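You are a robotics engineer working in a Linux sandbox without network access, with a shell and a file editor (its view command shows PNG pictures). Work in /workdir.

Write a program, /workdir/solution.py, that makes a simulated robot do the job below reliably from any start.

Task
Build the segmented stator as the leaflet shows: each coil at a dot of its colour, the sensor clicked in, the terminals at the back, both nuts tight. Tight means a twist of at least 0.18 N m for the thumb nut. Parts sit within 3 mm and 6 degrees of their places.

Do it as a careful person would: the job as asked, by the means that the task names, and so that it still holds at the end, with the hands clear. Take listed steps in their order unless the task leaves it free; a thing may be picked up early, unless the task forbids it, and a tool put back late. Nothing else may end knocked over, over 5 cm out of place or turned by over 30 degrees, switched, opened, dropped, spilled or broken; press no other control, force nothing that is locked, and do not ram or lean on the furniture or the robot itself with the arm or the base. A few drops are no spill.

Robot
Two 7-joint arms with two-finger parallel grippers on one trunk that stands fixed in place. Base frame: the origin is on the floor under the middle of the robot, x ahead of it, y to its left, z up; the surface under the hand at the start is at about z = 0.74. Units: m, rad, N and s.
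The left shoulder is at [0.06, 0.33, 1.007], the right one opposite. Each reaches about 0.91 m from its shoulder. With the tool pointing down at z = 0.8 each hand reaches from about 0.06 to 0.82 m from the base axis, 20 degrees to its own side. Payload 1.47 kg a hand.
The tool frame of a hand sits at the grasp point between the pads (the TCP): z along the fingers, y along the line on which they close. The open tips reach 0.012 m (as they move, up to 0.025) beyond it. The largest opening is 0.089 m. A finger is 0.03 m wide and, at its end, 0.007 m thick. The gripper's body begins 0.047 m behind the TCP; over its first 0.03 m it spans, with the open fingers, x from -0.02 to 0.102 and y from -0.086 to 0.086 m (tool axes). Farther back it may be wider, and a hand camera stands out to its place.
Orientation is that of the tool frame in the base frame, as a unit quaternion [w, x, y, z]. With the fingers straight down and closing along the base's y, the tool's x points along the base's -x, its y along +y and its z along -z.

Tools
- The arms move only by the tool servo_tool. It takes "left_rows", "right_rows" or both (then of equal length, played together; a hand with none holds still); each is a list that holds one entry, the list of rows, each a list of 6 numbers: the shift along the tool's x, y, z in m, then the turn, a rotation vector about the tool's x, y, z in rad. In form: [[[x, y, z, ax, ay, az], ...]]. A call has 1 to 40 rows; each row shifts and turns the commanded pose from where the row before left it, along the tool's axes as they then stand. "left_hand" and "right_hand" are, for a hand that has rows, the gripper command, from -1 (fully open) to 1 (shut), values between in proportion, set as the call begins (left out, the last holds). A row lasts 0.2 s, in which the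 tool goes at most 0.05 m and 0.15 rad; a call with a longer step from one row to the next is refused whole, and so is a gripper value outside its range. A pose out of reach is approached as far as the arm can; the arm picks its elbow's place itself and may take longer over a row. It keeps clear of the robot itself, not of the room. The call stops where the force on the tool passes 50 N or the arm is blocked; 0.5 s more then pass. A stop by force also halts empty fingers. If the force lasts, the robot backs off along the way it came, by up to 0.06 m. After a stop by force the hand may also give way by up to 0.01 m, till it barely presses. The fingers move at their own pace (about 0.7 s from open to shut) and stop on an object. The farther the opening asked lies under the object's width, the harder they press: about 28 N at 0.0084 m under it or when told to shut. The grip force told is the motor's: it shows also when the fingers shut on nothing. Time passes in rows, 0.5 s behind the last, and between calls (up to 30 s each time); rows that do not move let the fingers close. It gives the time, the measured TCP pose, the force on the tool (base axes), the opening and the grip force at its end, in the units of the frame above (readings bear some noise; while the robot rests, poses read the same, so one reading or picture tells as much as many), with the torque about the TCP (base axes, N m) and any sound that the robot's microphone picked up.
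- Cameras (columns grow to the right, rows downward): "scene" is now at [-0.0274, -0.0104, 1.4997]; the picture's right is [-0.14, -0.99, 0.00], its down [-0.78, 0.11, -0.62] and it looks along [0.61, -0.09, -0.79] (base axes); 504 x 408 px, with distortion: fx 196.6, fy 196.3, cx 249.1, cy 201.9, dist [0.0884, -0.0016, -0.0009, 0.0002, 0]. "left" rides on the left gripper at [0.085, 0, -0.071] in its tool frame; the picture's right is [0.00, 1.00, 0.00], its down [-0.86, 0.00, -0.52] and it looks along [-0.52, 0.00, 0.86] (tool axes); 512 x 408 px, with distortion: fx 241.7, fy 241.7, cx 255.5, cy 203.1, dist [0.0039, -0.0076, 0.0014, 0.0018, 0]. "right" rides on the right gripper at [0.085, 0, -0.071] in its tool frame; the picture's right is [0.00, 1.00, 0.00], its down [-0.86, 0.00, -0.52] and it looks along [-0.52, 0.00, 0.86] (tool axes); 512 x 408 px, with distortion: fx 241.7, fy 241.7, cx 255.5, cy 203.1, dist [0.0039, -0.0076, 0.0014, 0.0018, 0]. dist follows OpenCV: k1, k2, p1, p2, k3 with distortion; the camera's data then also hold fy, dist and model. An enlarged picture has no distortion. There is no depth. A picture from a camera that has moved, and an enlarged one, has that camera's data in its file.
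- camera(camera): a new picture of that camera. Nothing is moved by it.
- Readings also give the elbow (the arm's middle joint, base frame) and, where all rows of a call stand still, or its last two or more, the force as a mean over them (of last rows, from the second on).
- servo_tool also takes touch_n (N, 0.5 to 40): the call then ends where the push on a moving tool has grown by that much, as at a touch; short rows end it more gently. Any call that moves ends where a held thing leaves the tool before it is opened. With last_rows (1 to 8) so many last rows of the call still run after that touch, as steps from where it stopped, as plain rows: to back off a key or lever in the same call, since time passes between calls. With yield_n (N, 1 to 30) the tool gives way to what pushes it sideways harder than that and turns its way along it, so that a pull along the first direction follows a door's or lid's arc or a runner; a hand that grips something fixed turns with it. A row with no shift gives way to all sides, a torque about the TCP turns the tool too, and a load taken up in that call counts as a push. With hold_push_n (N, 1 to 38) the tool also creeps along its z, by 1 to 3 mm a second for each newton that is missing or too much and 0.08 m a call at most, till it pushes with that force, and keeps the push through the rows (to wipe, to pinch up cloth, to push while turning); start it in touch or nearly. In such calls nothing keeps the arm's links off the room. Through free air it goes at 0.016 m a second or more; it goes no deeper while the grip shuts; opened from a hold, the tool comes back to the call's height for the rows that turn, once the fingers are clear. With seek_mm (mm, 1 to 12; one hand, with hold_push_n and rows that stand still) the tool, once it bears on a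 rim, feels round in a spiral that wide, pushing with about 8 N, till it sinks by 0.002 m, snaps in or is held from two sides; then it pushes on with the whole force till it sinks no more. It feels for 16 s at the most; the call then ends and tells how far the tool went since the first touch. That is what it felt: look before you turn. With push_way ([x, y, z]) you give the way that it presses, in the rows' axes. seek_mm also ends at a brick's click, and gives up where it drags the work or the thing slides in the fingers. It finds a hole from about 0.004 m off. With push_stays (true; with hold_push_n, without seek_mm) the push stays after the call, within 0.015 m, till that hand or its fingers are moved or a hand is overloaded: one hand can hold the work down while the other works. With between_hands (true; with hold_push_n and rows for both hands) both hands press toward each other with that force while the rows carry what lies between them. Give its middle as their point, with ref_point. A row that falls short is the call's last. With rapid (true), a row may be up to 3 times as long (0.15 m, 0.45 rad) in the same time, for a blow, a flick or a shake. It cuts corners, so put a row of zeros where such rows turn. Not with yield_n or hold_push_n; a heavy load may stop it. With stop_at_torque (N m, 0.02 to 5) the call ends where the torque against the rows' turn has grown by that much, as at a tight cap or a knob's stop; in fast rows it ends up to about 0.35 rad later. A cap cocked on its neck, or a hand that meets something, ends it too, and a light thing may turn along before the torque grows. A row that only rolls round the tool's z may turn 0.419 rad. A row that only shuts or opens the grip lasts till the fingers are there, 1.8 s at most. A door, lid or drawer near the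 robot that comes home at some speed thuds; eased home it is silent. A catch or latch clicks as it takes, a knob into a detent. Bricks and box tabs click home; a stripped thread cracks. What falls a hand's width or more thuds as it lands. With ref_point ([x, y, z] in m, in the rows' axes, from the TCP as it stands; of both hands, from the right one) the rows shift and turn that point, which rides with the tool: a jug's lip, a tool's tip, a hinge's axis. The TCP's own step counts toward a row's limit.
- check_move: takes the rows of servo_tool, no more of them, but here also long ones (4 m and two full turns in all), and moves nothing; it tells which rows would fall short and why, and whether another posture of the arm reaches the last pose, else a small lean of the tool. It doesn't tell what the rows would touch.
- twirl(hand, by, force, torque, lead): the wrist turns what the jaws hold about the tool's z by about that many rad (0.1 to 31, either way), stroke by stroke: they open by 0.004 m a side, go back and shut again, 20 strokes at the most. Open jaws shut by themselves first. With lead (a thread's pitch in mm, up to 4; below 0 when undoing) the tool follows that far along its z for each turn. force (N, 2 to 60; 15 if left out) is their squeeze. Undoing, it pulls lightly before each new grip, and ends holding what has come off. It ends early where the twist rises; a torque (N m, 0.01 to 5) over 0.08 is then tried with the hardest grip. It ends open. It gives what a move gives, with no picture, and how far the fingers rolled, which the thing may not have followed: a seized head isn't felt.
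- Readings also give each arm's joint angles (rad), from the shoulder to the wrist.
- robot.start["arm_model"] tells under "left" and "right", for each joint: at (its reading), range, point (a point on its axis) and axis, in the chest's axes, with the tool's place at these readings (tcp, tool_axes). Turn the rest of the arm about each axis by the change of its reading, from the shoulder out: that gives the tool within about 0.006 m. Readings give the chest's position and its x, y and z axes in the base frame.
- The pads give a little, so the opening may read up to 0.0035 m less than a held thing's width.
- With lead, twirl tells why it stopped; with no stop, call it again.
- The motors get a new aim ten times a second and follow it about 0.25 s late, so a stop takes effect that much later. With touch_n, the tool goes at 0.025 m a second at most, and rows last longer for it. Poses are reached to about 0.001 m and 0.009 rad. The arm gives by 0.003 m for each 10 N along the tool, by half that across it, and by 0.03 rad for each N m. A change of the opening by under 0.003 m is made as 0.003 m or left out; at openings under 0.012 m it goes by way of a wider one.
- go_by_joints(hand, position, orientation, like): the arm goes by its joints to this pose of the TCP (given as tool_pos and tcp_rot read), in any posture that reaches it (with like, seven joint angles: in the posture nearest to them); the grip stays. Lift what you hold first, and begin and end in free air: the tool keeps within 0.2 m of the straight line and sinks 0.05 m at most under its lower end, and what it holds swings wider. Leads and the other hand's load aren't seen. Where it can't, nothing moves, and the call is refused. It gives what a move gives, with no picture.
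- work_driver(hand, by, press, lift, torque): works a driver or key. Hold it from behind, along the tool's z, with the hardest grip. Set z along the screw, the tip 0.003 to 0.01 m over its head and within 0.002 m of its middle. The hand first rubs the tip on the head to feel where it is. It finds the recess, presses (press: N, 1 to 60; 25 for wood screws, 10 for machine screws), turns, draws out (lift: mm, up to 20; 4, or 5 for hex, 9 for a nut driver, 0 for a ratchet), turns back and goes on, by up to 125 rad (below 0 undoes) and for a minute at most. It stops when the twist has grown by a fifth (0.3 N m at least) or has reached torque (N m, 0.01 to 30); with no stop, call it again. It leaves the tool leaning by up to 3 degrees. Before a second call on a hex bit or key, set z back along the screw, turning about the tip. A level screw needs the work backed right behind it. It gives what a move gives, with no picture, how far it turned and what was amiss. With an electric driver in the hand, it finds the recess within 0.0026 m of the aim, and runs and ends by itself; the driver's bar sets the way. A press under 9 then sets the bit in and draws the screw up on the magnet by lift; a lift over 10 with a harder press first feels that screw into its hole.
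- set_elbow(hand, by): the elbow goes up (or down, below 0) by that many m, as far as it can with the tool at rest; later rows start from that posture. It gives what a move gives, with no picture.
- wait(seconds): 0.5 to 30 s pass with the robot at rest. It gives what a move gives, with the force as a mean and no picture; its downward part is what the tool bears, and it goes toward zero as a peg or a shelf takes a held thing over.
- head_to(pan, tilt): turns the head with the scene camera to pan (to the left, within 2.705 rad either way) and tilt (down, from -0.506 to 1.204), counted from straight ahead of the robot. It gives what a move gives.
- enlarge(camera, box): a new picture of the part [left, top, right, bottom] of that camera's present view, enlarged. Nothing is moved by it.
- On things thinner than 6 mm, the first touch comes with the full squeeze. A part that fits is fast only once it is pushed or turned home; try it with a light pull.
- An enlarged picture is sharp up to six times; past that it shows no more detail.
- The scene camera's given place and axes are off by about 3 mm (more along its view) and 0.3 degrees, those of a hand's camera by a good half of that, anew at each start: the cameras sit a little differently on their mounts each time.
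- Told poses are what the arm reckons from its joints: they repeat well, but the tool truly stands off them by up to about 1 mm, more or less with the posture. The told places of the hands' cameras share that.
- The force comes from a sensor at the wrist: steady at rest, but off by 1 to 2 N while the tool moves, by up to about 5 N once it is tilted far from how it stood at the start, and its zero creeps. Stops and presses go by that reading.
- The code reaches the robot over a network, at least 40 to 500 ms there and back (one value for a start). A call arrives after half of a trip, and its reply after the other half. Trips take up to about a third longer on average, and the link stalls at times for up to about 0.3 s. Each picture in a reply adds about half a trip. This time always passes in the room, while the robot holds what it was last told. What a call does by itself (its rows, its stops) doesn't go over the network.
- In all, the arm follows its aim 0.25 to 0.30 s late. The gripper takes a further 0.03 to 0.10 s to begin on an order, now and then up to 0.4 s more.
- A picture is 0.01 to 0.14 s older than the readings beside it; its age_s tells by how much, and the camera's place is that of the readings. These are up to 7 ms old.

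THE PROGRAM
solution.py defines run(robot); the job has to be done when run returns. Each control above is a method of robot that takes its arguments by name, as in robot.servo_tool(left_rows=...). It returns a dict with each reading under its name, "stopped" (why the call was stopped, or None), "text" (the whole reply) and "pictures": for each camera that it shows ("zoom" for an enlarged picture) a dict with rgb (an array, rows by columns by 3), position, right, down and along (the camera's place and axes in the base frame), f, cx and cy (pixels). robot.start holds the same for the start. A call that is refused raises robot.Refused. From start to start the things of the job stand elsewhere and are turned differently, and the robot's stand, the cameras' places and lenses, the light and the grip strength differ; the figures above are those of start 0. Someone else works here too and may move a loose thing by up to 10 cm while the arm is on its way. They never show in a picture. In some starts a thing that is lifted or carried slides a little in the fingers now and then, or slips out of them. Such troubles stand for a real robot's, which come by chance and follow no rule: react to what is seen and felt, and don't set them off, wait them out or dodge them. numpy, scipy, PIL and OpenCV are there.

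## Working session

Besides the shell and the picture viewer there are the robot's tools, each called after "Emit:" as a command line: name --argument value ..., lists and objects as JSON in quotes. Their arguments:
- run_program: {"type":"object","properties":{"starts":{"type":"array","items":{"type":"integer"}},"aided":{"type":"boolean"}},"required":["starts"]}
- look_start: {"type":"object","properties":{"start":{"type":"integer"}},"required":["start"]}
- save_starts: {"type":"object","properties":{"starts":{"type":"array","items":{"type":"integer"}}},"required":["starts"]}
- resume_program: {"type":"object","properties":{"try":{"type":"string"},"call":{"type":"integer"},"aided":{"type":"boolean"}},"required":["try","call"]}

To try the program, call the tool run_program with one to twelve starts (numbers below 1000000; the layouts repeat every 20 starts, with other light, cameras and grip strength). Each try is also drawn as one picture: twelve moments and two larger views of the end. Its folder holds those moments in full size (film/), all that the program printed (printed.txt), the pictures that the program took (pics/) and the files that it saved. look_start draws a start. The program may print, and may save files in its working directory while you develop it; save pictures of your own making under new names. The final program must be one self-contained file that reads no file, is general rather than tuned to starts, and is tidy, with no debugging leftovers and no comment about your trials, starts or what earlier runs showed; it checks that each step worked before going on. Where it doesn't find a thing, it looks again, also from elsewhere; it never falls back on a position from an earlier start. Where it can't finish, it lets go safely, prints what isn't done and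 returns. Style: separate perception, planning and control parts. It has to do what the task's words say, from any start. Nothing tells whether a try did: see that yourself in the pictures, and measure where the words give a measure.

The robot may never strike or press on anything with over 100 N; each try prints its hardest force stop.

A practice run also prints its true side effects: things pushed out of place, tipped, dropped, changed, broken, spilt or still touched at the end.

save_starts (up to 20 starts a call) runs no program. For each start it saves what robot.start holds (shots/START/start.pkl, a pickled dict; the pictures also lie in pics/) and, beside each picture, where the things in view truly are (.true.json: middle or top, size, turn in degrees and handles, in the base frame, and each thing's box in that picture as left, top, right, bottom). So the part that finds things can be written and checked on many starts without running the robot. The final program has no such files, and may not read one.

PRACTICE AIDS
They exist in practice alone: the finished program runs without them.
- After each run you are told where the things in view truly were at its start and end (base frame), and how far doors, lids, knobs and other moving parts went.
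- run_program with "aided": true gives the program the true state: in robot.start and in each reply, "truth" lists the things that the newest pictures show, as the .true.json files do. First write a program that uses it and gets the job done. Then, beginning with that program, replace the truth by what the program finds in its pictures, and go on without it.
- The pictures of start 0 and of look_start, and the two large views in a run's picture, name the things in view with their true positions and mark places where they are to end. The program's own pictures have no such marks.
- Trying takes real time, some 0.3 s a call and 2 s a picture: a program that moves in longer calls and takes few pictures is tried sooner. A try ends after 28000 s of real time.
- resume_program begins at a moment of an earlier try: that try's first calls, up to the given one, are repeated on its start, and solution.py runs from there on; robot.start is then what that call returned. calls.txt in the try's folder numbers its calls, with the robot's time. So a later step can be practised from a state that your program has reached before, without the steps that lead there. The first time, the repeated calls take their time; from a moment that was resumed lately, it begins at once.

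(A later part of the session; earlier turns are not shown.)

```bash
cd /workdir && cat src/g_ctrl.py; sed -n 1,290p src/h_job.py
```

```text
# =============================================================================
# Control: the link to the robot, and the moves and the camera of one arm
# =============================================================================

WIDE_OPEN = 0.0888
# How far the arm is sent past a touch for each newton of push.
GIVE = 0.85 * MM
# How far off the wrist's force may read when the hand is level.
LEAN_ERROR = 5


class Link:
    """Calls the robot and keeps its newest readings and the sounds that it hears."""

    def __init__(self, robot):
        self.robot = robot
        self.reading = dict(robot.start)
        self.heard = []

    def call(self, control, **arguments):
        try:
            reply = getattr(self.robot, control)(**arguments)
        except self.robot.Refused as refusal:
            raise Trouble(f"{control} was refused: {refusal}") from None
        self.reading.update(reply)
        self.heard += [line for line in reply["text"].splitlines() if line.startswith("heard")]
        return reply


class Arm:
    """`aim` is the pose last commanded, from which the robot counts its rows."""

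    def __init__(self, link, name):
        self.link, self.name = link, name
        self.kinematics = Kinematics(link.reading, name)
        self.lens = link.reading["pictures"][name]
        self.mount = inv(self.pose) @ camera_pose(self.lens)
        self.correction, self.gains = np.eye(4), np.ones(3)
        self.housing = None
        self.aim = self.pose
        self.held = None

    def read(self, what):
        return np.array(self.link.reading[f"{self.name}_{what}"], float)

    @property
    def pose(self):
        return pose(self.read("tool_pos"), Rotation.from_quat(np.roll(self.read("tcp_rot"), -1)).as_matrix())

    @property
    def width(self):
        return float(np.clip(self.read("width"), 0, WIDE_OPEN))

    @property
    def grips(self):
        """Whether the thing that the hand took still keeps the fingers apart."""
        return self.width > 0.6 * self.held.width

    def is_at(self, target, slack):
        return norm(self.pose[:3, 3] - target[:3, 3]) < slack and norm(turn_of(inv(self.pose) @ target)) < 10 * slack

    def rows_to(self, target, step):
        change = inv(self.aim) @ target
        turn = turn_of(change)
        count = int(max(1, np.ceil(norm(change[:3, 3]) / step), np.ceil(norm(turn) / 0.145)))
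        rows = [np.r_[change[:3, 3] @ spin(*(turn * i / count))[:3, :3], turn] / count for i in range(count)]
        self.aim = target
        return [row.tolist() for row in rows]

    def move(self, *targets, step=0.03, width=None, rest=0, **options):
        """Goes straight from pose to pose, and gives why it stopped short, or None."""
        rows = [row for target in targets for row in self.rows_to(target, step)] + [[0.0] * 6] * rest
        if width is not None:
            options[f"{self.name}_hand"] = float(np.clip(1 - 2 * width / WIDE_OPEN, -1, 1))
        for first in range(0, len(rows), 40):
            reply = self.link.call("servo_tool", **{f"{self.name}_rows": [rows[first:first + 40]]}, **options)
            if reply["stopped"]:
                self.aim = self.pose
            if self.held and not self.grips:
                raise Trouble(f"the {self.held.kind.name} has left the fingers")
            if reply["stopped"]:
                return reply["stopped"]
        return None

    def go(self, *targets, **options):
        """A move that has to arrive."""
        stopped = self.move(*targets, **options)
        if stopped:
            raise Trouble(f"the {self.name} hand was stopped: {stopped}")

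    def set_fingers(self, width):
        self.move(width=width, rest=1)

    def feel(self, target, force, by=()):
        """Goes slowly toward a pose, by way of others, until something pushes back, and gives the height that is left."""
        self.move(*by, target, step=4 * MM, touch_n=force + LEAN_ERROR * (1 - target[2, 2] ** 2))
        return self.pose[2, 3] - target[2, 3]

    def swing(self, way, width=None):
        """Goes along a way through free air, and makes sure that it has come to its end."""
        target = way[-1]
        self.go(*way, step=0.048, width=width)
        if not self.is_at(target, 1.5 * MM):
            log("late", (self.pose - target)[:3, 3] / MM)
            self.go(rest=2)
            log("then", (self.pose - target)[:3, 3] / MM)
        if not self.is_at(target, 5 * MM):
            self.aim = self.pose
            self.kinematics.barred.append(target)
            raise Trouble(f"the {self.name} hand did not get to {target[:3, 3].round(3)}")

    def repose(self, target):
        """Goes by the joints, ending with the elbow up, and tells whether the robot found a way."""
        quaternion = np.roll(Rotation.from_matrix(target[:3, :3]).as_quat(), 1)
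        try:
            reply = self.link.call("go_by_joints", hand=self.name, position=target[:3, 3].tolist(),
                                   orientation=quaternion.tolist(), like=self.kinematics.solve(target).tolist())
        except Trouble:
            return False
        self.aim = self.pose if reply["stopped"] else target
        return not reply["stopped"]

    def twirl(self, angle, torque):
        """Screws down what is between the fingers, and tells whether the twist rose to the torque."""
        reply = self.link.call("twirl", hand=self.name, by=float(np.clip(angle, 0.1, 31)), torque=torque, lead=THREAD_PITCH / MM)
        self.aim, self.held = self.pose, None
        log("twirl", angle, self.pose, reply["stopped"], " ".join(reply["text"].split("head pan")[1].splitlines()[1:3]))
        return "rose to the torque" in (reply["stopped"] or "")

    def look(self, points=None, margin=0.0):
        """An enlarged picture that takes in some points, or all that the camera sees."""
        middle = np.array([self.lens["cx"], self.lens["cy"]])
        limit = np.array(self.lens["rgb"].shape[1::-1]) - 4
        low, high = np.array([4, 4]), limit
        if points is not None:
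            local = carry(inv(self.pose @ self.mount), points)
            depth = np.maximum(local[:, 2:], 0.03)
            pixels, spare = middle + self.lens["f"] * local[:, :2] / depth, self.lens["f"] * margin / depth
            low, high = np.clip((pixels - spare).min(axis=0), 4, limit), np.clip((pixels + spare).max(axis=0), 4, limit)
            half = np.minimum(max(45, *((high - low) / (2, 1.6))) * np.array([1, 0.8]), (limit - 4) / 2)
            centre = np.clip((low + high) / 2, 4 + half, limit - half)
            low, high = centre - half, centre + half
        reply = self.link.call("enlarge", camera=self.name, box=[int(round(side)) for side in (*low, *high)])
        return View(reply["pictures"]["zoom"], self.mount, self.width, self.correction, self.gains)


# =============================================================================
# The job
# =============================================================================

PARKS = {"left": level((0.25, 0.66, 1.08), -0.3) @ DOWN, "right": level((0.25, -0.66, 1.08), 0.3) @ DOWN}
# How many moves one part may take, and how far round a place a search looks.
MOVES, SEARCHED = 20, 0.17
# The twist that the nuts get, in N m, and their height when they nearly bear.
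TIGHT, SNUG = 0.26, RING_TOPS["grey"] + NUT_FOOT + 0.3 * MM
# Where a thing is tried at its seat; it is sighted anew before each group.
NUDGES = 0.8 * MM * np.array([[(0, 0), (0, 0), (1, 0), (-1, 0)], [(0, 0), (0, 1), (0, -1), (0, 0)], [(1, 1), (-1, -1), (1, -1), (-1, 1)]])


class Builder:
    def __init__(self, robot):
        self.link = Link(robot)
        self.arms = {name: Arm(self.link, name) for name in ("right", "left")}
        self.bench = Bench()
        self.planner = Planner(self.bench, {name: arm.kinematics for name, arm in self.arms.items()})
        self.arm = self.arms["right"]
        self.lost_at = None
        self.nuts = {}

    # ----- getting about

    def arm_names(self):
        return sorted(self.arms, key=lambda name: name != self.arm.name)

    def cruising(self, tool, width):
        return self.planner.cruising(self.arm.name, tool, width, self.arm.held)

    def rise(self):
        """Lifts the hand, and what it holds, straight up over everything."""
        arm = self.arm
        above = self.cruising(arm.aim, arm.width)
        if arm.held:
            above, = self.planner.carrying([above], arm.held)
        lift = above[2, 3] - arm.aim[2, 3]
        if lift > 2 * MM:
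            arm.go(raised(arm.aim, min(8 * MM, lift / 4)), raised(arm.aim, lift / 2), above)

    def go_to(self, target, width=None):
        """Rises and takes the empty hand to a pose in free air: far by the joints, else at an even height."""
        arm = self.arm
        self.rise()
        far = norm(target[:3, 3] - arm.aim[:3, 3]) > 0.1 or norm(turn_of(inv(arm.aim) @ target)) > 0.6
        if far and not arm.held and self.planner.passes_high(arm.name, arm.read("joint angles"), target, arm.width) and arm.repose(target):
            if width is not None and abs(width - arm.width) > 3 * MM:
                arm.set_fingers(width)
        else:
            arm.swing(arm.kinematics.way_between(arm.aim, target), width)

    def carry_over(self, tool):
        """Carries the held thing, low but over everything, until the hand is over a pose."""
        arm = self.arm
        self.rise()
        way = arm.kinematics.way_between(arm.aim, self.cruising(tool, arm.held.width))
        arm.swing(self.planner.carrying([arm.aim] + way, arm.held))

    def use(self, name):
        """Makes an arm the one at work, with the other one out of its way."""
        if self.arm.name != name:
            self.go_to(PARKS[self.arm.name], WIDE_OPEN)
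            self.arm = self.arms[name]
        if self.arm.housing is not None:
            self.bench.housing = self.arm.housing

    def views_from(self, poses, points=None, margin=0.0):
        """The views from those of some poses that the hand gets to."""
        for tool in poses:
            try:
                self.go_to(tool, WIDE_OPEN)
            except Trouble as trouble:
                print(f"Leaving out a view: {trouble}.")
            else:
                yield self.arm.look(points, margin)

    def overlook(self, point, distance=0.3, choice=0):
        """A wide view of a point from over it, by whichever arm gets there; or None."""
        for pitches, name in itertools.product(((0.54, 0.25), (0.0, -0.3)), self.arm_names()):
            arm = self.arms[name]
            poses = list(self.planner.viewpoints(name, arm.mount, point, distance, pitches))[choice:]
            if poses and (arm.housing is not None or arm is self.arm):
                self.use(name)
                return next(self.views_from(poses), None)
        return None

    def look_round(self, point, distance, half):
        """Views from several sides of what lies round a point, by the arm that gets round it best."""
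        poses = {name: self.planner.views_round(name, self.arms[name].mount, point, distance, 4) for name in self.arm_names()}
        spans = {name: sum(apart(a, b) for a, b in itertools.combinations(each, 2)) for name, each in poses.items()}
        self.use(max(spans, key=lambda name: spans[name] * (1.5 if name == self.arm.name else 1)))
        return list(self.views_from(poses[self.arm.name], point + circle(half)))

    # ----- getting to know the bench

    def find_the_housing(self):
        rim_z = ROUGH_TABLE_Z + RIM_HEIGHT
        for choice, x, y in itertools.product(range(2), (0.52, 0.36, 0.68), (-0.12, -0.4, 0.15)):
            view = self.overlook(np.array([x, y, rim_z]), 0.32, choice)
            self.bench.housing = view and find_housing(view, view.ahead(rim_z))
            if self.bench.housing is not None:
                return
        raise Trouble("the housing was not found")

    def touch_housing(self):
        """The rim's height by a light touch on the mandrel, or None if that is out of reach."""
        arm, top = self.arm, carry(self.bench.housing, MANDREL_TOP * UP)
        tool = next(self.planner.downright(arm.name, top, arm.aim, 0), None)
        if tool is None:
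            return None
        self.go_to(self.cruising(tool, 0), 0)
        arm.go(raised(tool, 12 * MM))
        left = arm.feel(raised(tool, -8 * MM), 3)
        return self.bench.housing[2, 3] + left - 8 * MM if left > MM else None

    def calibrate(self):
        """Finds the housing as the arm at work reckons it, and how its camera sits and sees colours."""
        arm, bench = self.arm, self.bench
        views, rough = [], []
        for view in self.views_from(self.planner.calibration_poses(arm.name, arm.mount, 6), carry(bench.housing, circle(0.075)), 0.01):
            frame = find_housing(view, bench.housing, 0.085, 0.7 * MM)
            if frame is not None:
                views.append(view)
                rough.append(level(frame[:3, 3], yaw_of(bench.housing) + wrap(12 * (yaw_of(frame) - yaw_of(bench.housing))) / 12))
        if len(views) < 2:
            raise Trouble(f"the {arm.name} camera did not see the housing's dots")
        arm.gains = table_gains(arm.look(), bench.housing)
        for view in views:
            view.correct(np.eye(4), arm.gains)
        if not bench.dots:
            back = face_back(views, rough)
            rough = [frame @ back for frame in rough]
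            bench.dots = read_dots(views, rough)
        sightings = [(view, dot_pixels(view, frame, bench.dots)) for view, frame in zip(views, rough)]
        bench.housing = level(np.r_[np.mean(rough, axis=0)[:2, 3], bench.housing[2, 3]], yaw_of(rough[0]))
        rim_z = self.touch_housing()
        start = raised(bench.housing, 0 if rim_z is None else rim_z - bench.housing[2, 3])
        slack = [0.01, 0.01, 1.0 * MM if rim_z is None else 0.1 * MM, 0.1]
        arm.housing, arm.correction, misfit = fit_housing(sightings, start, slack, [1.5 * MM] * 3 + [0.003] * 3)
        log("cal", arm.name, arm.housing[:3, 3], yaw_of(arm.housing) / DEG, rim_z, arm.correction[:3, 3] / MM, turn_of(arm.correction) / DEG, arm.gains, misfit / MM, [len(p) for _, p in sightings], bench.dots)
        if misfit > 1.0 * MM:
            raise Trouble(f"the {arm.name} camera's views of the housing don't agree")
        bench.housing = arm.housing

    def survey(self, offsets):
        for offset in offsets:
            view = self.overlook(carry(self.bench.housing, (*offset, -RIM_HEIGHT)))
            if view:
                self.bench.note_bare(view)
                self.bench.search(view)

    def prepare(self):
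        for name, tool in (("left", PARKS["left"]), ("right", level((0.36, -0.2, 1.06), -0.6) @ DOWN)):
            if not self.arms[name].repose(tool):
                self.arms[name].swing(self.arms[name].kinematics.way_between(self.arms[name].aim, tool))
        self.find_the_housing()
        self.calibrate()
        self.survey([(0.0, -0.25), (0.08, -0.47), (-0.03, -0.52), (-0.17, -0.5), (-0.17, -0.25), (-0.17, 0.0)])
        self.use("left")
        self.calibrate()
        self.survey([(0.0, 0.22), (-0.16, 0.26)])
        for t in self.bench.things: log(t.kind.name, t.frame, t.support)

    def search_for_ring(self, kind, views, centre):
        for widest in (10 * DEG, 80 * DEG):
            thing = find_leaning_ring(views, kind, centre, SEARCHED, widest) if self.bench.missing(kind) else None
            if thing:
                log("found", kind.name, thing.frame, thing.support)
                self.bench.add(thing, 0.5)

    def search_for_small(self, kind, views, centre):
        """Goes close to the spots of a kind's paint that belong to nothing known."""
        bench, tried = self.bench, []
        while bench.missing(kind) and len(tried) < 4:
            spots = paint_spots(views, kind.paint, centre, SEARCHED, bench.painted_points(kind.paint))
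            spot = next((spot for spot in spots if all(norm((spot - each)[:2]) > 0.03 for each in tried)), None)
            if spot is None:
                return
            tried.append(spot)
            close = self.look_round(spot, 0.2, 0.06)
            spots = paint_spots(close, kind.paint, np.r_[spot[:2], centre[2]], 0.06, bench.painted_points(kind.paint)) if close else []
            for view in close:
                view.screens += bench.screens(spot)
            if len(spots):
                thing = find_fallen_small(close, kind, spots)
                log("found", kind.name, thing.frame, thing.support, spot)
                bench.add(thing, 0.45)

    def find(self, kind):
        """Looks for a missing thing round where one was lost, then all over the bench, and for what else has moved there."""
        bench = self.bench
        known = len(bench.loose(kind))
        places = [] if self.lost_at is None else [self.lost_at + (x, y, 0) for x, y in ((0, 0), (0, -0.14), (0, 0.14), (-0.12, 0), (0.12, 0))]
        places += [carry(bench.housing, (x, y, 0)) for y in (-0.48, -0.24, 0.0, 0.3) for x in (0.04, -0.17)]
        for place in places:
            centre = np.r_[place[:2], bench.table_z]
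            views = self.look_round(centre + 0.02 * UP, 0.28, SEARCHED)
            if len(views) < 2:
                continue
            bench.note_bare(max(views, key=lambda view: -view.camera[2, 2]))
            for each in dict.fromkeys([kind] + bench.check(views, centre, SEARCHED)):
                (self.search_for_ring if each.hollow else self.search_for_small)(each, views, centre)
            if len(bench.loose(kind)) > known or not bench.missing(kind):
                return
        if not bench.loose(kind):
            raise Trouble(f"no {kind.name} was found")

    # ----- taking a thing and putting it down

    def choose(self, kind, seat):
        """The thing of a kind to take next and the plan for it; if none has room, a neighbour that is in the way."""
        bench, arms = self.bench, self.arm_names()
        things = sorted(bench.loose(kind), key=lambda thing: thing.tries // 3 + apart(thing.frame, bench.housing))
        others = sorted((thing for thing in bench.things if thing is not things[0] and apart(thing.frame, things[0].frame) < 0.1),
                        key=lambda thing: apart(thing.frame, things[0].frame))
        choices = itertools.chain(((thing, self.planner.plan(thing, seat, arms)) for thing in things),
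                                  ((thing, self.planner.clearing(thing, arms)) for thing in others))
        for thing, plan in choices:
            if plan:
                return thing, plan
        self.lose(things[0])
        raise Trouble(f"no hand has room to take the {kind.name}")

    def lose(self, thing):
        """Forgets a thing, so that it is looked for anew."""
        self.bench.forget(thing)
        self.lost_at = thing.frame[:3, 3]

    def inspect(self, thing, plan):
        """Looks at a thing from beside and from over its grasp, to know exactly how it lies."""
        arm, bench = self.arm, self.bench
        views = []
        for tool in self.planner.inspection_poses(arm.name, arm.mount, thing, plan):
            self.go_to(tool, plan.opening)
            views.append(arm.look(thing.points, 0.035 if thing.kind.round else 0.02))
            views[-1].screens += bench.screens(thing.frame[:3, 3], thing)
        fit = locate(views, thing)
        log("seen", thing.kind.name, fit.frame, fit.support, (fit.frame[:3, 3] - thing.frame[:3, 3]) / MM)
        if fit.support < 0.45:
            self.lose(thing)
            raise Trouble(f"the {thing.kind.name} is no longer where it was seen")
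        thing.frame, thing.support = bench.settled(thing.kind, sighted(views, thing.kind, fit).frame), fit.support
        if thing.kind.round or tilt_of(thing.frame) > 20 * DEG:
            post = find_post(views, bench.table_z, thing.frame[:3, 3])
            log("post", post)
            bench.post = bench.post if post is None else post

    def grip(self, thing, plan):
        arm, kind, grasp = self.arm, thing.kind, plan.grasp
        tool = thing.frame @ grasp.tool
        self.go_to(self.cruising(tool, plan.opening), plan.opening)
        before, top = tool @ shift(z=-10 * MM), max(self.bench.table_z + 0.066, thing.points[:, 2].max() + 0.008)
        arm.go(raised(before, max(5 * MM, top - hand_bottom(before, plan.opening))))
        left = arm.feel(tool, 4, [before] if tool[2, 2] > -0.98 else [])
        thing.tries += 1
        self.bench.misses.append(tool)
        if left > grasp.spare:
            raise Trouble(f"the fingers met something {left / MM:.0f} mm over their place at the {kind.name}")
        arm.set_fingers(0)
        log("grip", kind.name, arm.name, grasp.cost, plan.cost, "left", left / MM, "width", arm.width / MM, arm.read("wrist_force"), arm.read("joint angles"))
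        if not -4.5 * MM < arm.width - grasp.width < 2.5 * MM:
            width = arm.width
            arm.set_fingers(plan.opening)
            raise Trouble(f"the fingers closed to {width / MM:.0f} mm at the {kind.name}")
        in_tool = inv(arm.pose) @ thing.frame
        in_tool[1, 3] = inv(grasp.tool)[1, 3]
        arm.held = Held(kind, in_tool, grasp.width)
        self.bench.misses.pop()
        self.bench.take(thing)
        self.rise()

    def pick(self, kind, seat):
        """Takes a loose thing of a kind, or one in its way, and gives the seat that it can be brought to in this grasp."""
        inspected = None
        for _ in range(5):
            thing, plan = self.choose(kind, seat())
            if inspected == (thing, plan.arm):
                self.grip(thing, plan)
                return plan.seat
            self.use(plan.arm)
            self.inspect(thing, plan)
            inspected = (thing, plan.arm)
        raise Trouble(f"neither hand settles on a {kind.name}")

    def placing(self, seat):
        """The best pose for the held thing in a seat, and the height over it to let go at."""
        arm = self.arm
```

```bash
cd /workdir && sed -n 290,570p src/h_job.py
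```

```text
        arm = self.arm
        roll = arm.read("joint angles")[6]
        ways = [(cost + 0.2 * abs(arm.kinematics.solve(frame @ inv(arm.held.in_tool))[6] - roll), height, frame)
                for frame, height, cost in self.planner.placings(arm.name, arm.held, seat, leeway=0.03)]
        if not ways:
            raise Trouble(f"the {arm.held.kind.name} can't be put in place as it is held")
        _, height, frame = min(ways, key=lambda way: way[0])
        return frame, height

    def sight(self, final):
        """Measures how the thing sits in the hand, and gives the shift of the housing as seen from here."""
        arm, bench, held = self.arm, self.bench, self.arm.held
        points = carry(arm.pose @ held.in_tool, held.kind.shape.points)
        view = arm.look(np.vstack([points, dot_places(bench.housing)]) if final else points, 0.008)
        fit = locate_held(view, held.kind, view.tool @ held.in_tool)
        log("held", fit.support, ((inv(view.tool) @ fit.frame)[:3, 3] - held.in_tool[:3, 3]) / MM, turn_of(inv(view.tool) @ fit.frame @ inv(held.in_tool)) / DEG, arm.width / MM, arm.read("joint angles"))
        if fit.support > 0.35:
            held.in_tool = inv(view.tool) @ fit.frame
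        elif final:
            raise Trouble(f"the {held.kind.name} is not seen between the fingers")
        pixels = dot_pixels(view, bench.housing, bench.dots) if final else {}
        if len(pixels) < 3:
            return np.eye(4)
        seen, _, misfit = fit_housing([(view, pixels)], bench.housing, [0.6 * MM, 0.6 * MM, 0.3 * MM, 0.004])
        log("dots", len(pixels), (seen - bench.housing)[:3, 3] / MM, (yaw_of(seen) - yaw_of(bench.housing)) / DEG, misfit / MM)
        return seen @ inv(bench.housing) if misfit < 0.5 * MM else np.eye(4)

    def put(self, seat):
        """Lowers the held thing into a seat, a little aside where it catches, and gives its pose there."""
        arm, held = self.arm, self.arm.held
        frame, height = self.placing(seat)
        seat, left = replace(seat, frames=[frame]), np.inf
        self.carry_over(frame @ inv(held.in_tool))
        for nudges in NUDGES:
            arm.go(raised(frame @ inv(held.in_tool), seat.entry + 8 * MM + held.sag))
            offset = self.sight(seat.final)
            height = self.placing(seat)[1]
            for nudge in nudges:
                tool = offset @ frame @ shift(*nudge) @ inv(held.in_tool)
                arm.go(raised(tool, seat.entry + 4 * MM))
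                last, left = left, arm.feel(raised(tool, height or -MM), 5)
                log("put", np.array(nudge) / MM, "height", height / MM, "left", left / MM, arm.read("wrist_force"), (arm.pose - tool)[:2, 3] / MM)
                if left < 3 * MM or (left < seat.proud and abs(left - last) < 2 * MM):
                    return frame
        raise Trouble(f"the {held.kind.name} stops {left / MM:.0f} mm short of its place")

    def let_go(self):
        arm = self.arm
        if arm.held:
            arm.set_fingers(arm.held.width + RELEASE)
            arm.held = None

    def lay_down(self, seat):
        """Puts the held thing on the bench."""
        kind = self.arm.held.kind
        frame = self.put(seat)
        self.let_go()
        self.bench.things.append(Thing(kind, frame, 1.0))

    def free_the_hand(self):
        """After a trouble: notes where a thing has left the fingers, or puts it on a bare place."""
        arm = self.arm
        if arm.held and not arm.grips:
            self.lost_at, arm.held = carry(arm.pose, arm.held.in_tool[:3, 3]), None
        self.rise()
        if arm.held:
            seat = self.planner.place_aside(arm.name, arm.held)
            if seat is None:
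                raise Trouble(f"there is no place to put the {arm.held.kind.name} down")
            self.lay_down(seat)

    def bring(self, kind, seat):
        """Makes the next move that gets a thing of a kind nearer to its seat, and gives its pose once it is there."""
        self.free_the_hand()
        if self.bench.missing(kind):
            self.find(kind)
        for thing in self.bench.loose(kind):
            frame = None if thing.tries else seat().holding(thing)
            if frame is not None:
                self.bench.forget(thing)
                return frame
        target = self.pick(kind, seat)
        return self.put(target) if target.final else self.lay_down(target)

    def install(self, kind, seat, finish):
        """Brings a thing of a kind to a seat, by way of the bench if need be, and starts afresh after a trouble.

        `seat` gives the seat as the arm at work reckons it, and `finish` lets
        go of the thing there and makes sure of it.
        """
        troubles = []
        for arm in self.arms.values():
            arm.kinematics.barred.clear()
        for _ in range(MOVES):
            try:
                frame = self.bring(kind, seat)
                if frame is not None:
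                    self.lost_at = frame[:3, 3]
                    finish(frame)
                    self.bench.seated.append((kind, inv(self.bench.housing) @ frame))
                    return
            except Trouble as trouble:
                log("TROUBLE", trouble)
                troubles.append(str(trouble))
                if troubles[-4:] == [str(trouble)] * 4 and "left the fingers" not in str(trouble):
                    break
                print(f"Trying again: {trouble}.")
        raise Trouble(f"the {kind.name} could not be fitted ({', '.join(dict.fromkeys(troubles))})")

    def press(self, point, force):
        """Presses down on a point with the shut fingers, and gives how far over it they ended."""
        arm = self.arm
        points = self.bench.obstacles()
        points = points[points[:, 2] > point[2] + MM]
        tool = next((tool for tool in self.planner.downright(arm.name, point, arm.aim, 0) if clearance(tool, 0, points) > 2 * MM), None)
        if tool is None:
            raise Trouble(f"the {arm.name} hand has no room to press")
        above = raised(tool, 18 * MM)
        arm.go(raised(arm.aim, max(0, above[2, 3] - arm.aim[2, 3]) + 5 * MM))
        if norm(turn_of(inv(arm.aim) @ tool)) > 0.1 or apart(arm.aim, tool) > 0.02:
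            self.go_to(self.cruising(tool, 0), 0)
        arm.go(above, width=0, rest=2)
        beyond = force * GIVE
        left = arm.feel(raised(tool, -beyond), force) - beyond
        log("press", left / MM, arm.read("wrist_force"), self.link.heard)
        return left

    def look_at_seated(self, kind, frame):
        """How a thing that was just let go sits, as seen from over it."""
        self.rise()
        view = self.arm.look(carry(frame, kind.shape.points), 0.01)
        fit = refine([view], kind.shape, kind.paint, frame, [2 * MM] * 3 + [0.03] * 3)
        log("seated", kind.name, fit.support, inv(frame) @ fit.frame)
        return sighted([view], kind, fit)

    def unseat(self, kind, frame, why):
        """Notes a thing that does not sit right as loose, to be taken again."""
        self.bench.things.append(Thing(kind, frame, 0.6, tries=1))
        raise Trouble(f"the {kind.name} {why}")

    # ----- the leaflet's steps

    def seat(self, in_housing, yaws=(0.0,), **heights):
        return lambda: Seat([self.bench.housing @ in_housing @ spin(z=yaw) for yaw in yaws], **heights)

    def fit_coil(self, slot):
        kind = COILS[self.bench.dots[slot]]

        def finish(frame):
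            self.let_go()
            for force in (6, 15):
                left = self.press(carry(frame, COIL_HALF * UP), force)
                if abs(left) < 1.5 * MM:
                    return
                if left < 0:
                    raise Trouble(f"the {kind.name} is not felt in its slot")
            self.unseat(kind, raised(frame, left), f"stands {left / MM:.0f} mm too high")

        in_housing = spin(z=SLOT_ANGLES[slot]) @ shift(COIL_RADIUS, 0, SLOT_FLOOR + COIL_HALF)
        self.install(kind, self.seat(in_housing, entry=2 * COIL_HALF, drop=11 * MM), finish)

    def fit_sensor(self):
        def finish(frame):
            self.let_go()
            self.link.heard.clear()
            for force in (28, 36):
                left = self.press(carry(frame, SENSOR_HALF * UP), force)
                if left < -3 * MM:
                    raise Trouble("the sensor is not felt in its socket")
                if left < 1.5 * MM and any("snap" in sound or "click" in sound for sound in self.link.heard):
                    return
            if left > 0.7 * MM:
                self.unseat(SENSOR, raised(frame, left), "does not click in")

        in_housing = level(SOCKET + SENSOR_HALF * UP)
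        self.install(SENSOR, self.seat(in_housing, all_round(30 * DEG), entry=SENSOR_TIP - SENSOR_HALF, drop=6 * MM, proud=8 * MM), finish)

    def fit_ring(self, colour):
        kind = RINGS[colour]

        def finish(frame):
            self.let_go()
            seen = self.look_at_seated(kind, frame)
            off = inv(frame) @ seen.frame
            if seen.support < 0.35:
                raise Trouble(f"the {kind.name} is not seen on the studs")
            if norm(off[:3, 3]) > 3 * MM or norm(turn_of(off)) > 3 * DEG:
                self.unseat(kind, seen.frame, "does not lie right on the studs")

        top = RING_TOPS[colour]
        yaws = [0.0] if colour in TERMINALS else [0.0, np.pi]
        self.install(kind, self.seat(shift(z=top), yaws, entry=STUD_TOP - top + RING_THICKNESS[colour], drop=3 * MM), finish)

    def nut_height(self, frame):
        """The height of a nut over the housing's rim, seen from where the hand stands."""
        fit = locate_on_stud(self.arm.look(carry(frame, NUT.shape.points), 0.025), frame)
        log("nut", (fit.frame[2, 3] - self.bench.housing[2, 3]) / MM, fit.support)
        if fit.support < 0.5:
            raise Trouble("the thumb nut is not seen on its stud")
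        return fit.frame[2, 3] - self.bench.housing[2, 3]

    def reach_round_nut(self, frame):
        """Brings the fingers round a nut on its stud, unless they are there."""
        arm, opening = self.arm, 2 * NUT_RADIUS + 12 * MM
        tool = next(self.planner.downright(arm.name, carry(frame, -3 * MM * UP), arm.aim, opening), None)
        if tool is None:
            raise Trouble(f"the {arm.name} hand can't reach the thumb nut")
        if not arm.held and norm((arm.pose - tool)[:3, 3]) > 5 * MM:
            self.go_to(self.cruising(tool, opening), opening)
            if arm.feel(tool, 4) > 3 * MM:
                raise Trouble("the fingers don't get round the thumb nut")

    def start_nut(self, side):
        """Runs a nut down until it nearly bears; tightened alone, it would tip the rings."""
        def finish(frame):
            self.reach_round_nut(frame)
            height = THREAD_START
            for _ in range(6):
                stuck = self.arm.twirl(min(20, 2 * np.pi * (height - SNUG) / THREAD_PITCH), TIGHT)
                height = self.nut_height(raised(frame, height - THREAD_START))
                if height < SNUG + (1.0 if stuck else 0.4) * MM:
                    self.nuts[side] = (self.arm.name, raised(frame, height - THREAD_START))
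                    return
            self.unseat(NUT, raised(frame, height - THREAD_START), "does not run down its stud")

        self.install(NUT, self.seat(shift(0, side * STUD_RADIUS, THREAD_START), all_round(30 * DEG), entry=5 * MM, drop=0), finish)

    def tighten_nut(self, side):
        name, frame = self.nuts[side]
        self.use(name)
        self.reach_round_nut(frame)
        if not any(self.arm.twirl(12, TIGHT) for _ in range(3)):
            raise Trouble("the thumb nut does not get tight")
        if self.nut_height(frame) > SNUG + 1.0 * MM:
            raise Trouble("the thumb nut is tight before it bears on the grey ring")

    def steps(self):
        """The leaflet's steps in their order, each with its name."""
        for colour in COILS:
            for slot in [slot for slot, dot in enumerate(self.bench.dots) if dot == colour]:
                yield f"{colour} coil in slot {slot + 1}", partial(self.fit_coil, slot)
        yield "sensor", self.fit_sensor
        for colour in RINGS:
            yield f"{colour} ring", partial(self.fit_ring, colour)
        yield "left thumb nut", partial(self.start_nut, 1)
        yield "right thumb nut", partial(self.start_nut, -1)
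        yield "tightening the right nut", partial(self.tighten_nut, -1)
        yield "tightening the left nut", partial(self.tighten_nut, 1)
        yield "checking the right nut", partial(self.tighten_nut, -1)

    def stand_back(self):
        """Puts down what is still held and takes the hand away."""
        for step in (self.free_the_hand, self.free_the_hand, lambda: self.go_to(PARKS[self.arm.name])):
            try:
                step()
            except Trouble as trouble:
                print(f"While standing back: {trouble}.")


def run(robot):
    builder = Builder(robot)
    to_do = {"the whole stator": None}
    try:
        builder.prepare()
        to_do = dict(builder.steps())
        for name in list(to_do):
            log("STEP", name, builder)
            to_do[name]()
            del to_do[name]
    except Trouble as trouble:
        print(f"Stopped: {trouble}.")
    builder.stand_back()
    print(f"Not done: {', '.join(to_do)}." if to_do else "The stator is built.")
```

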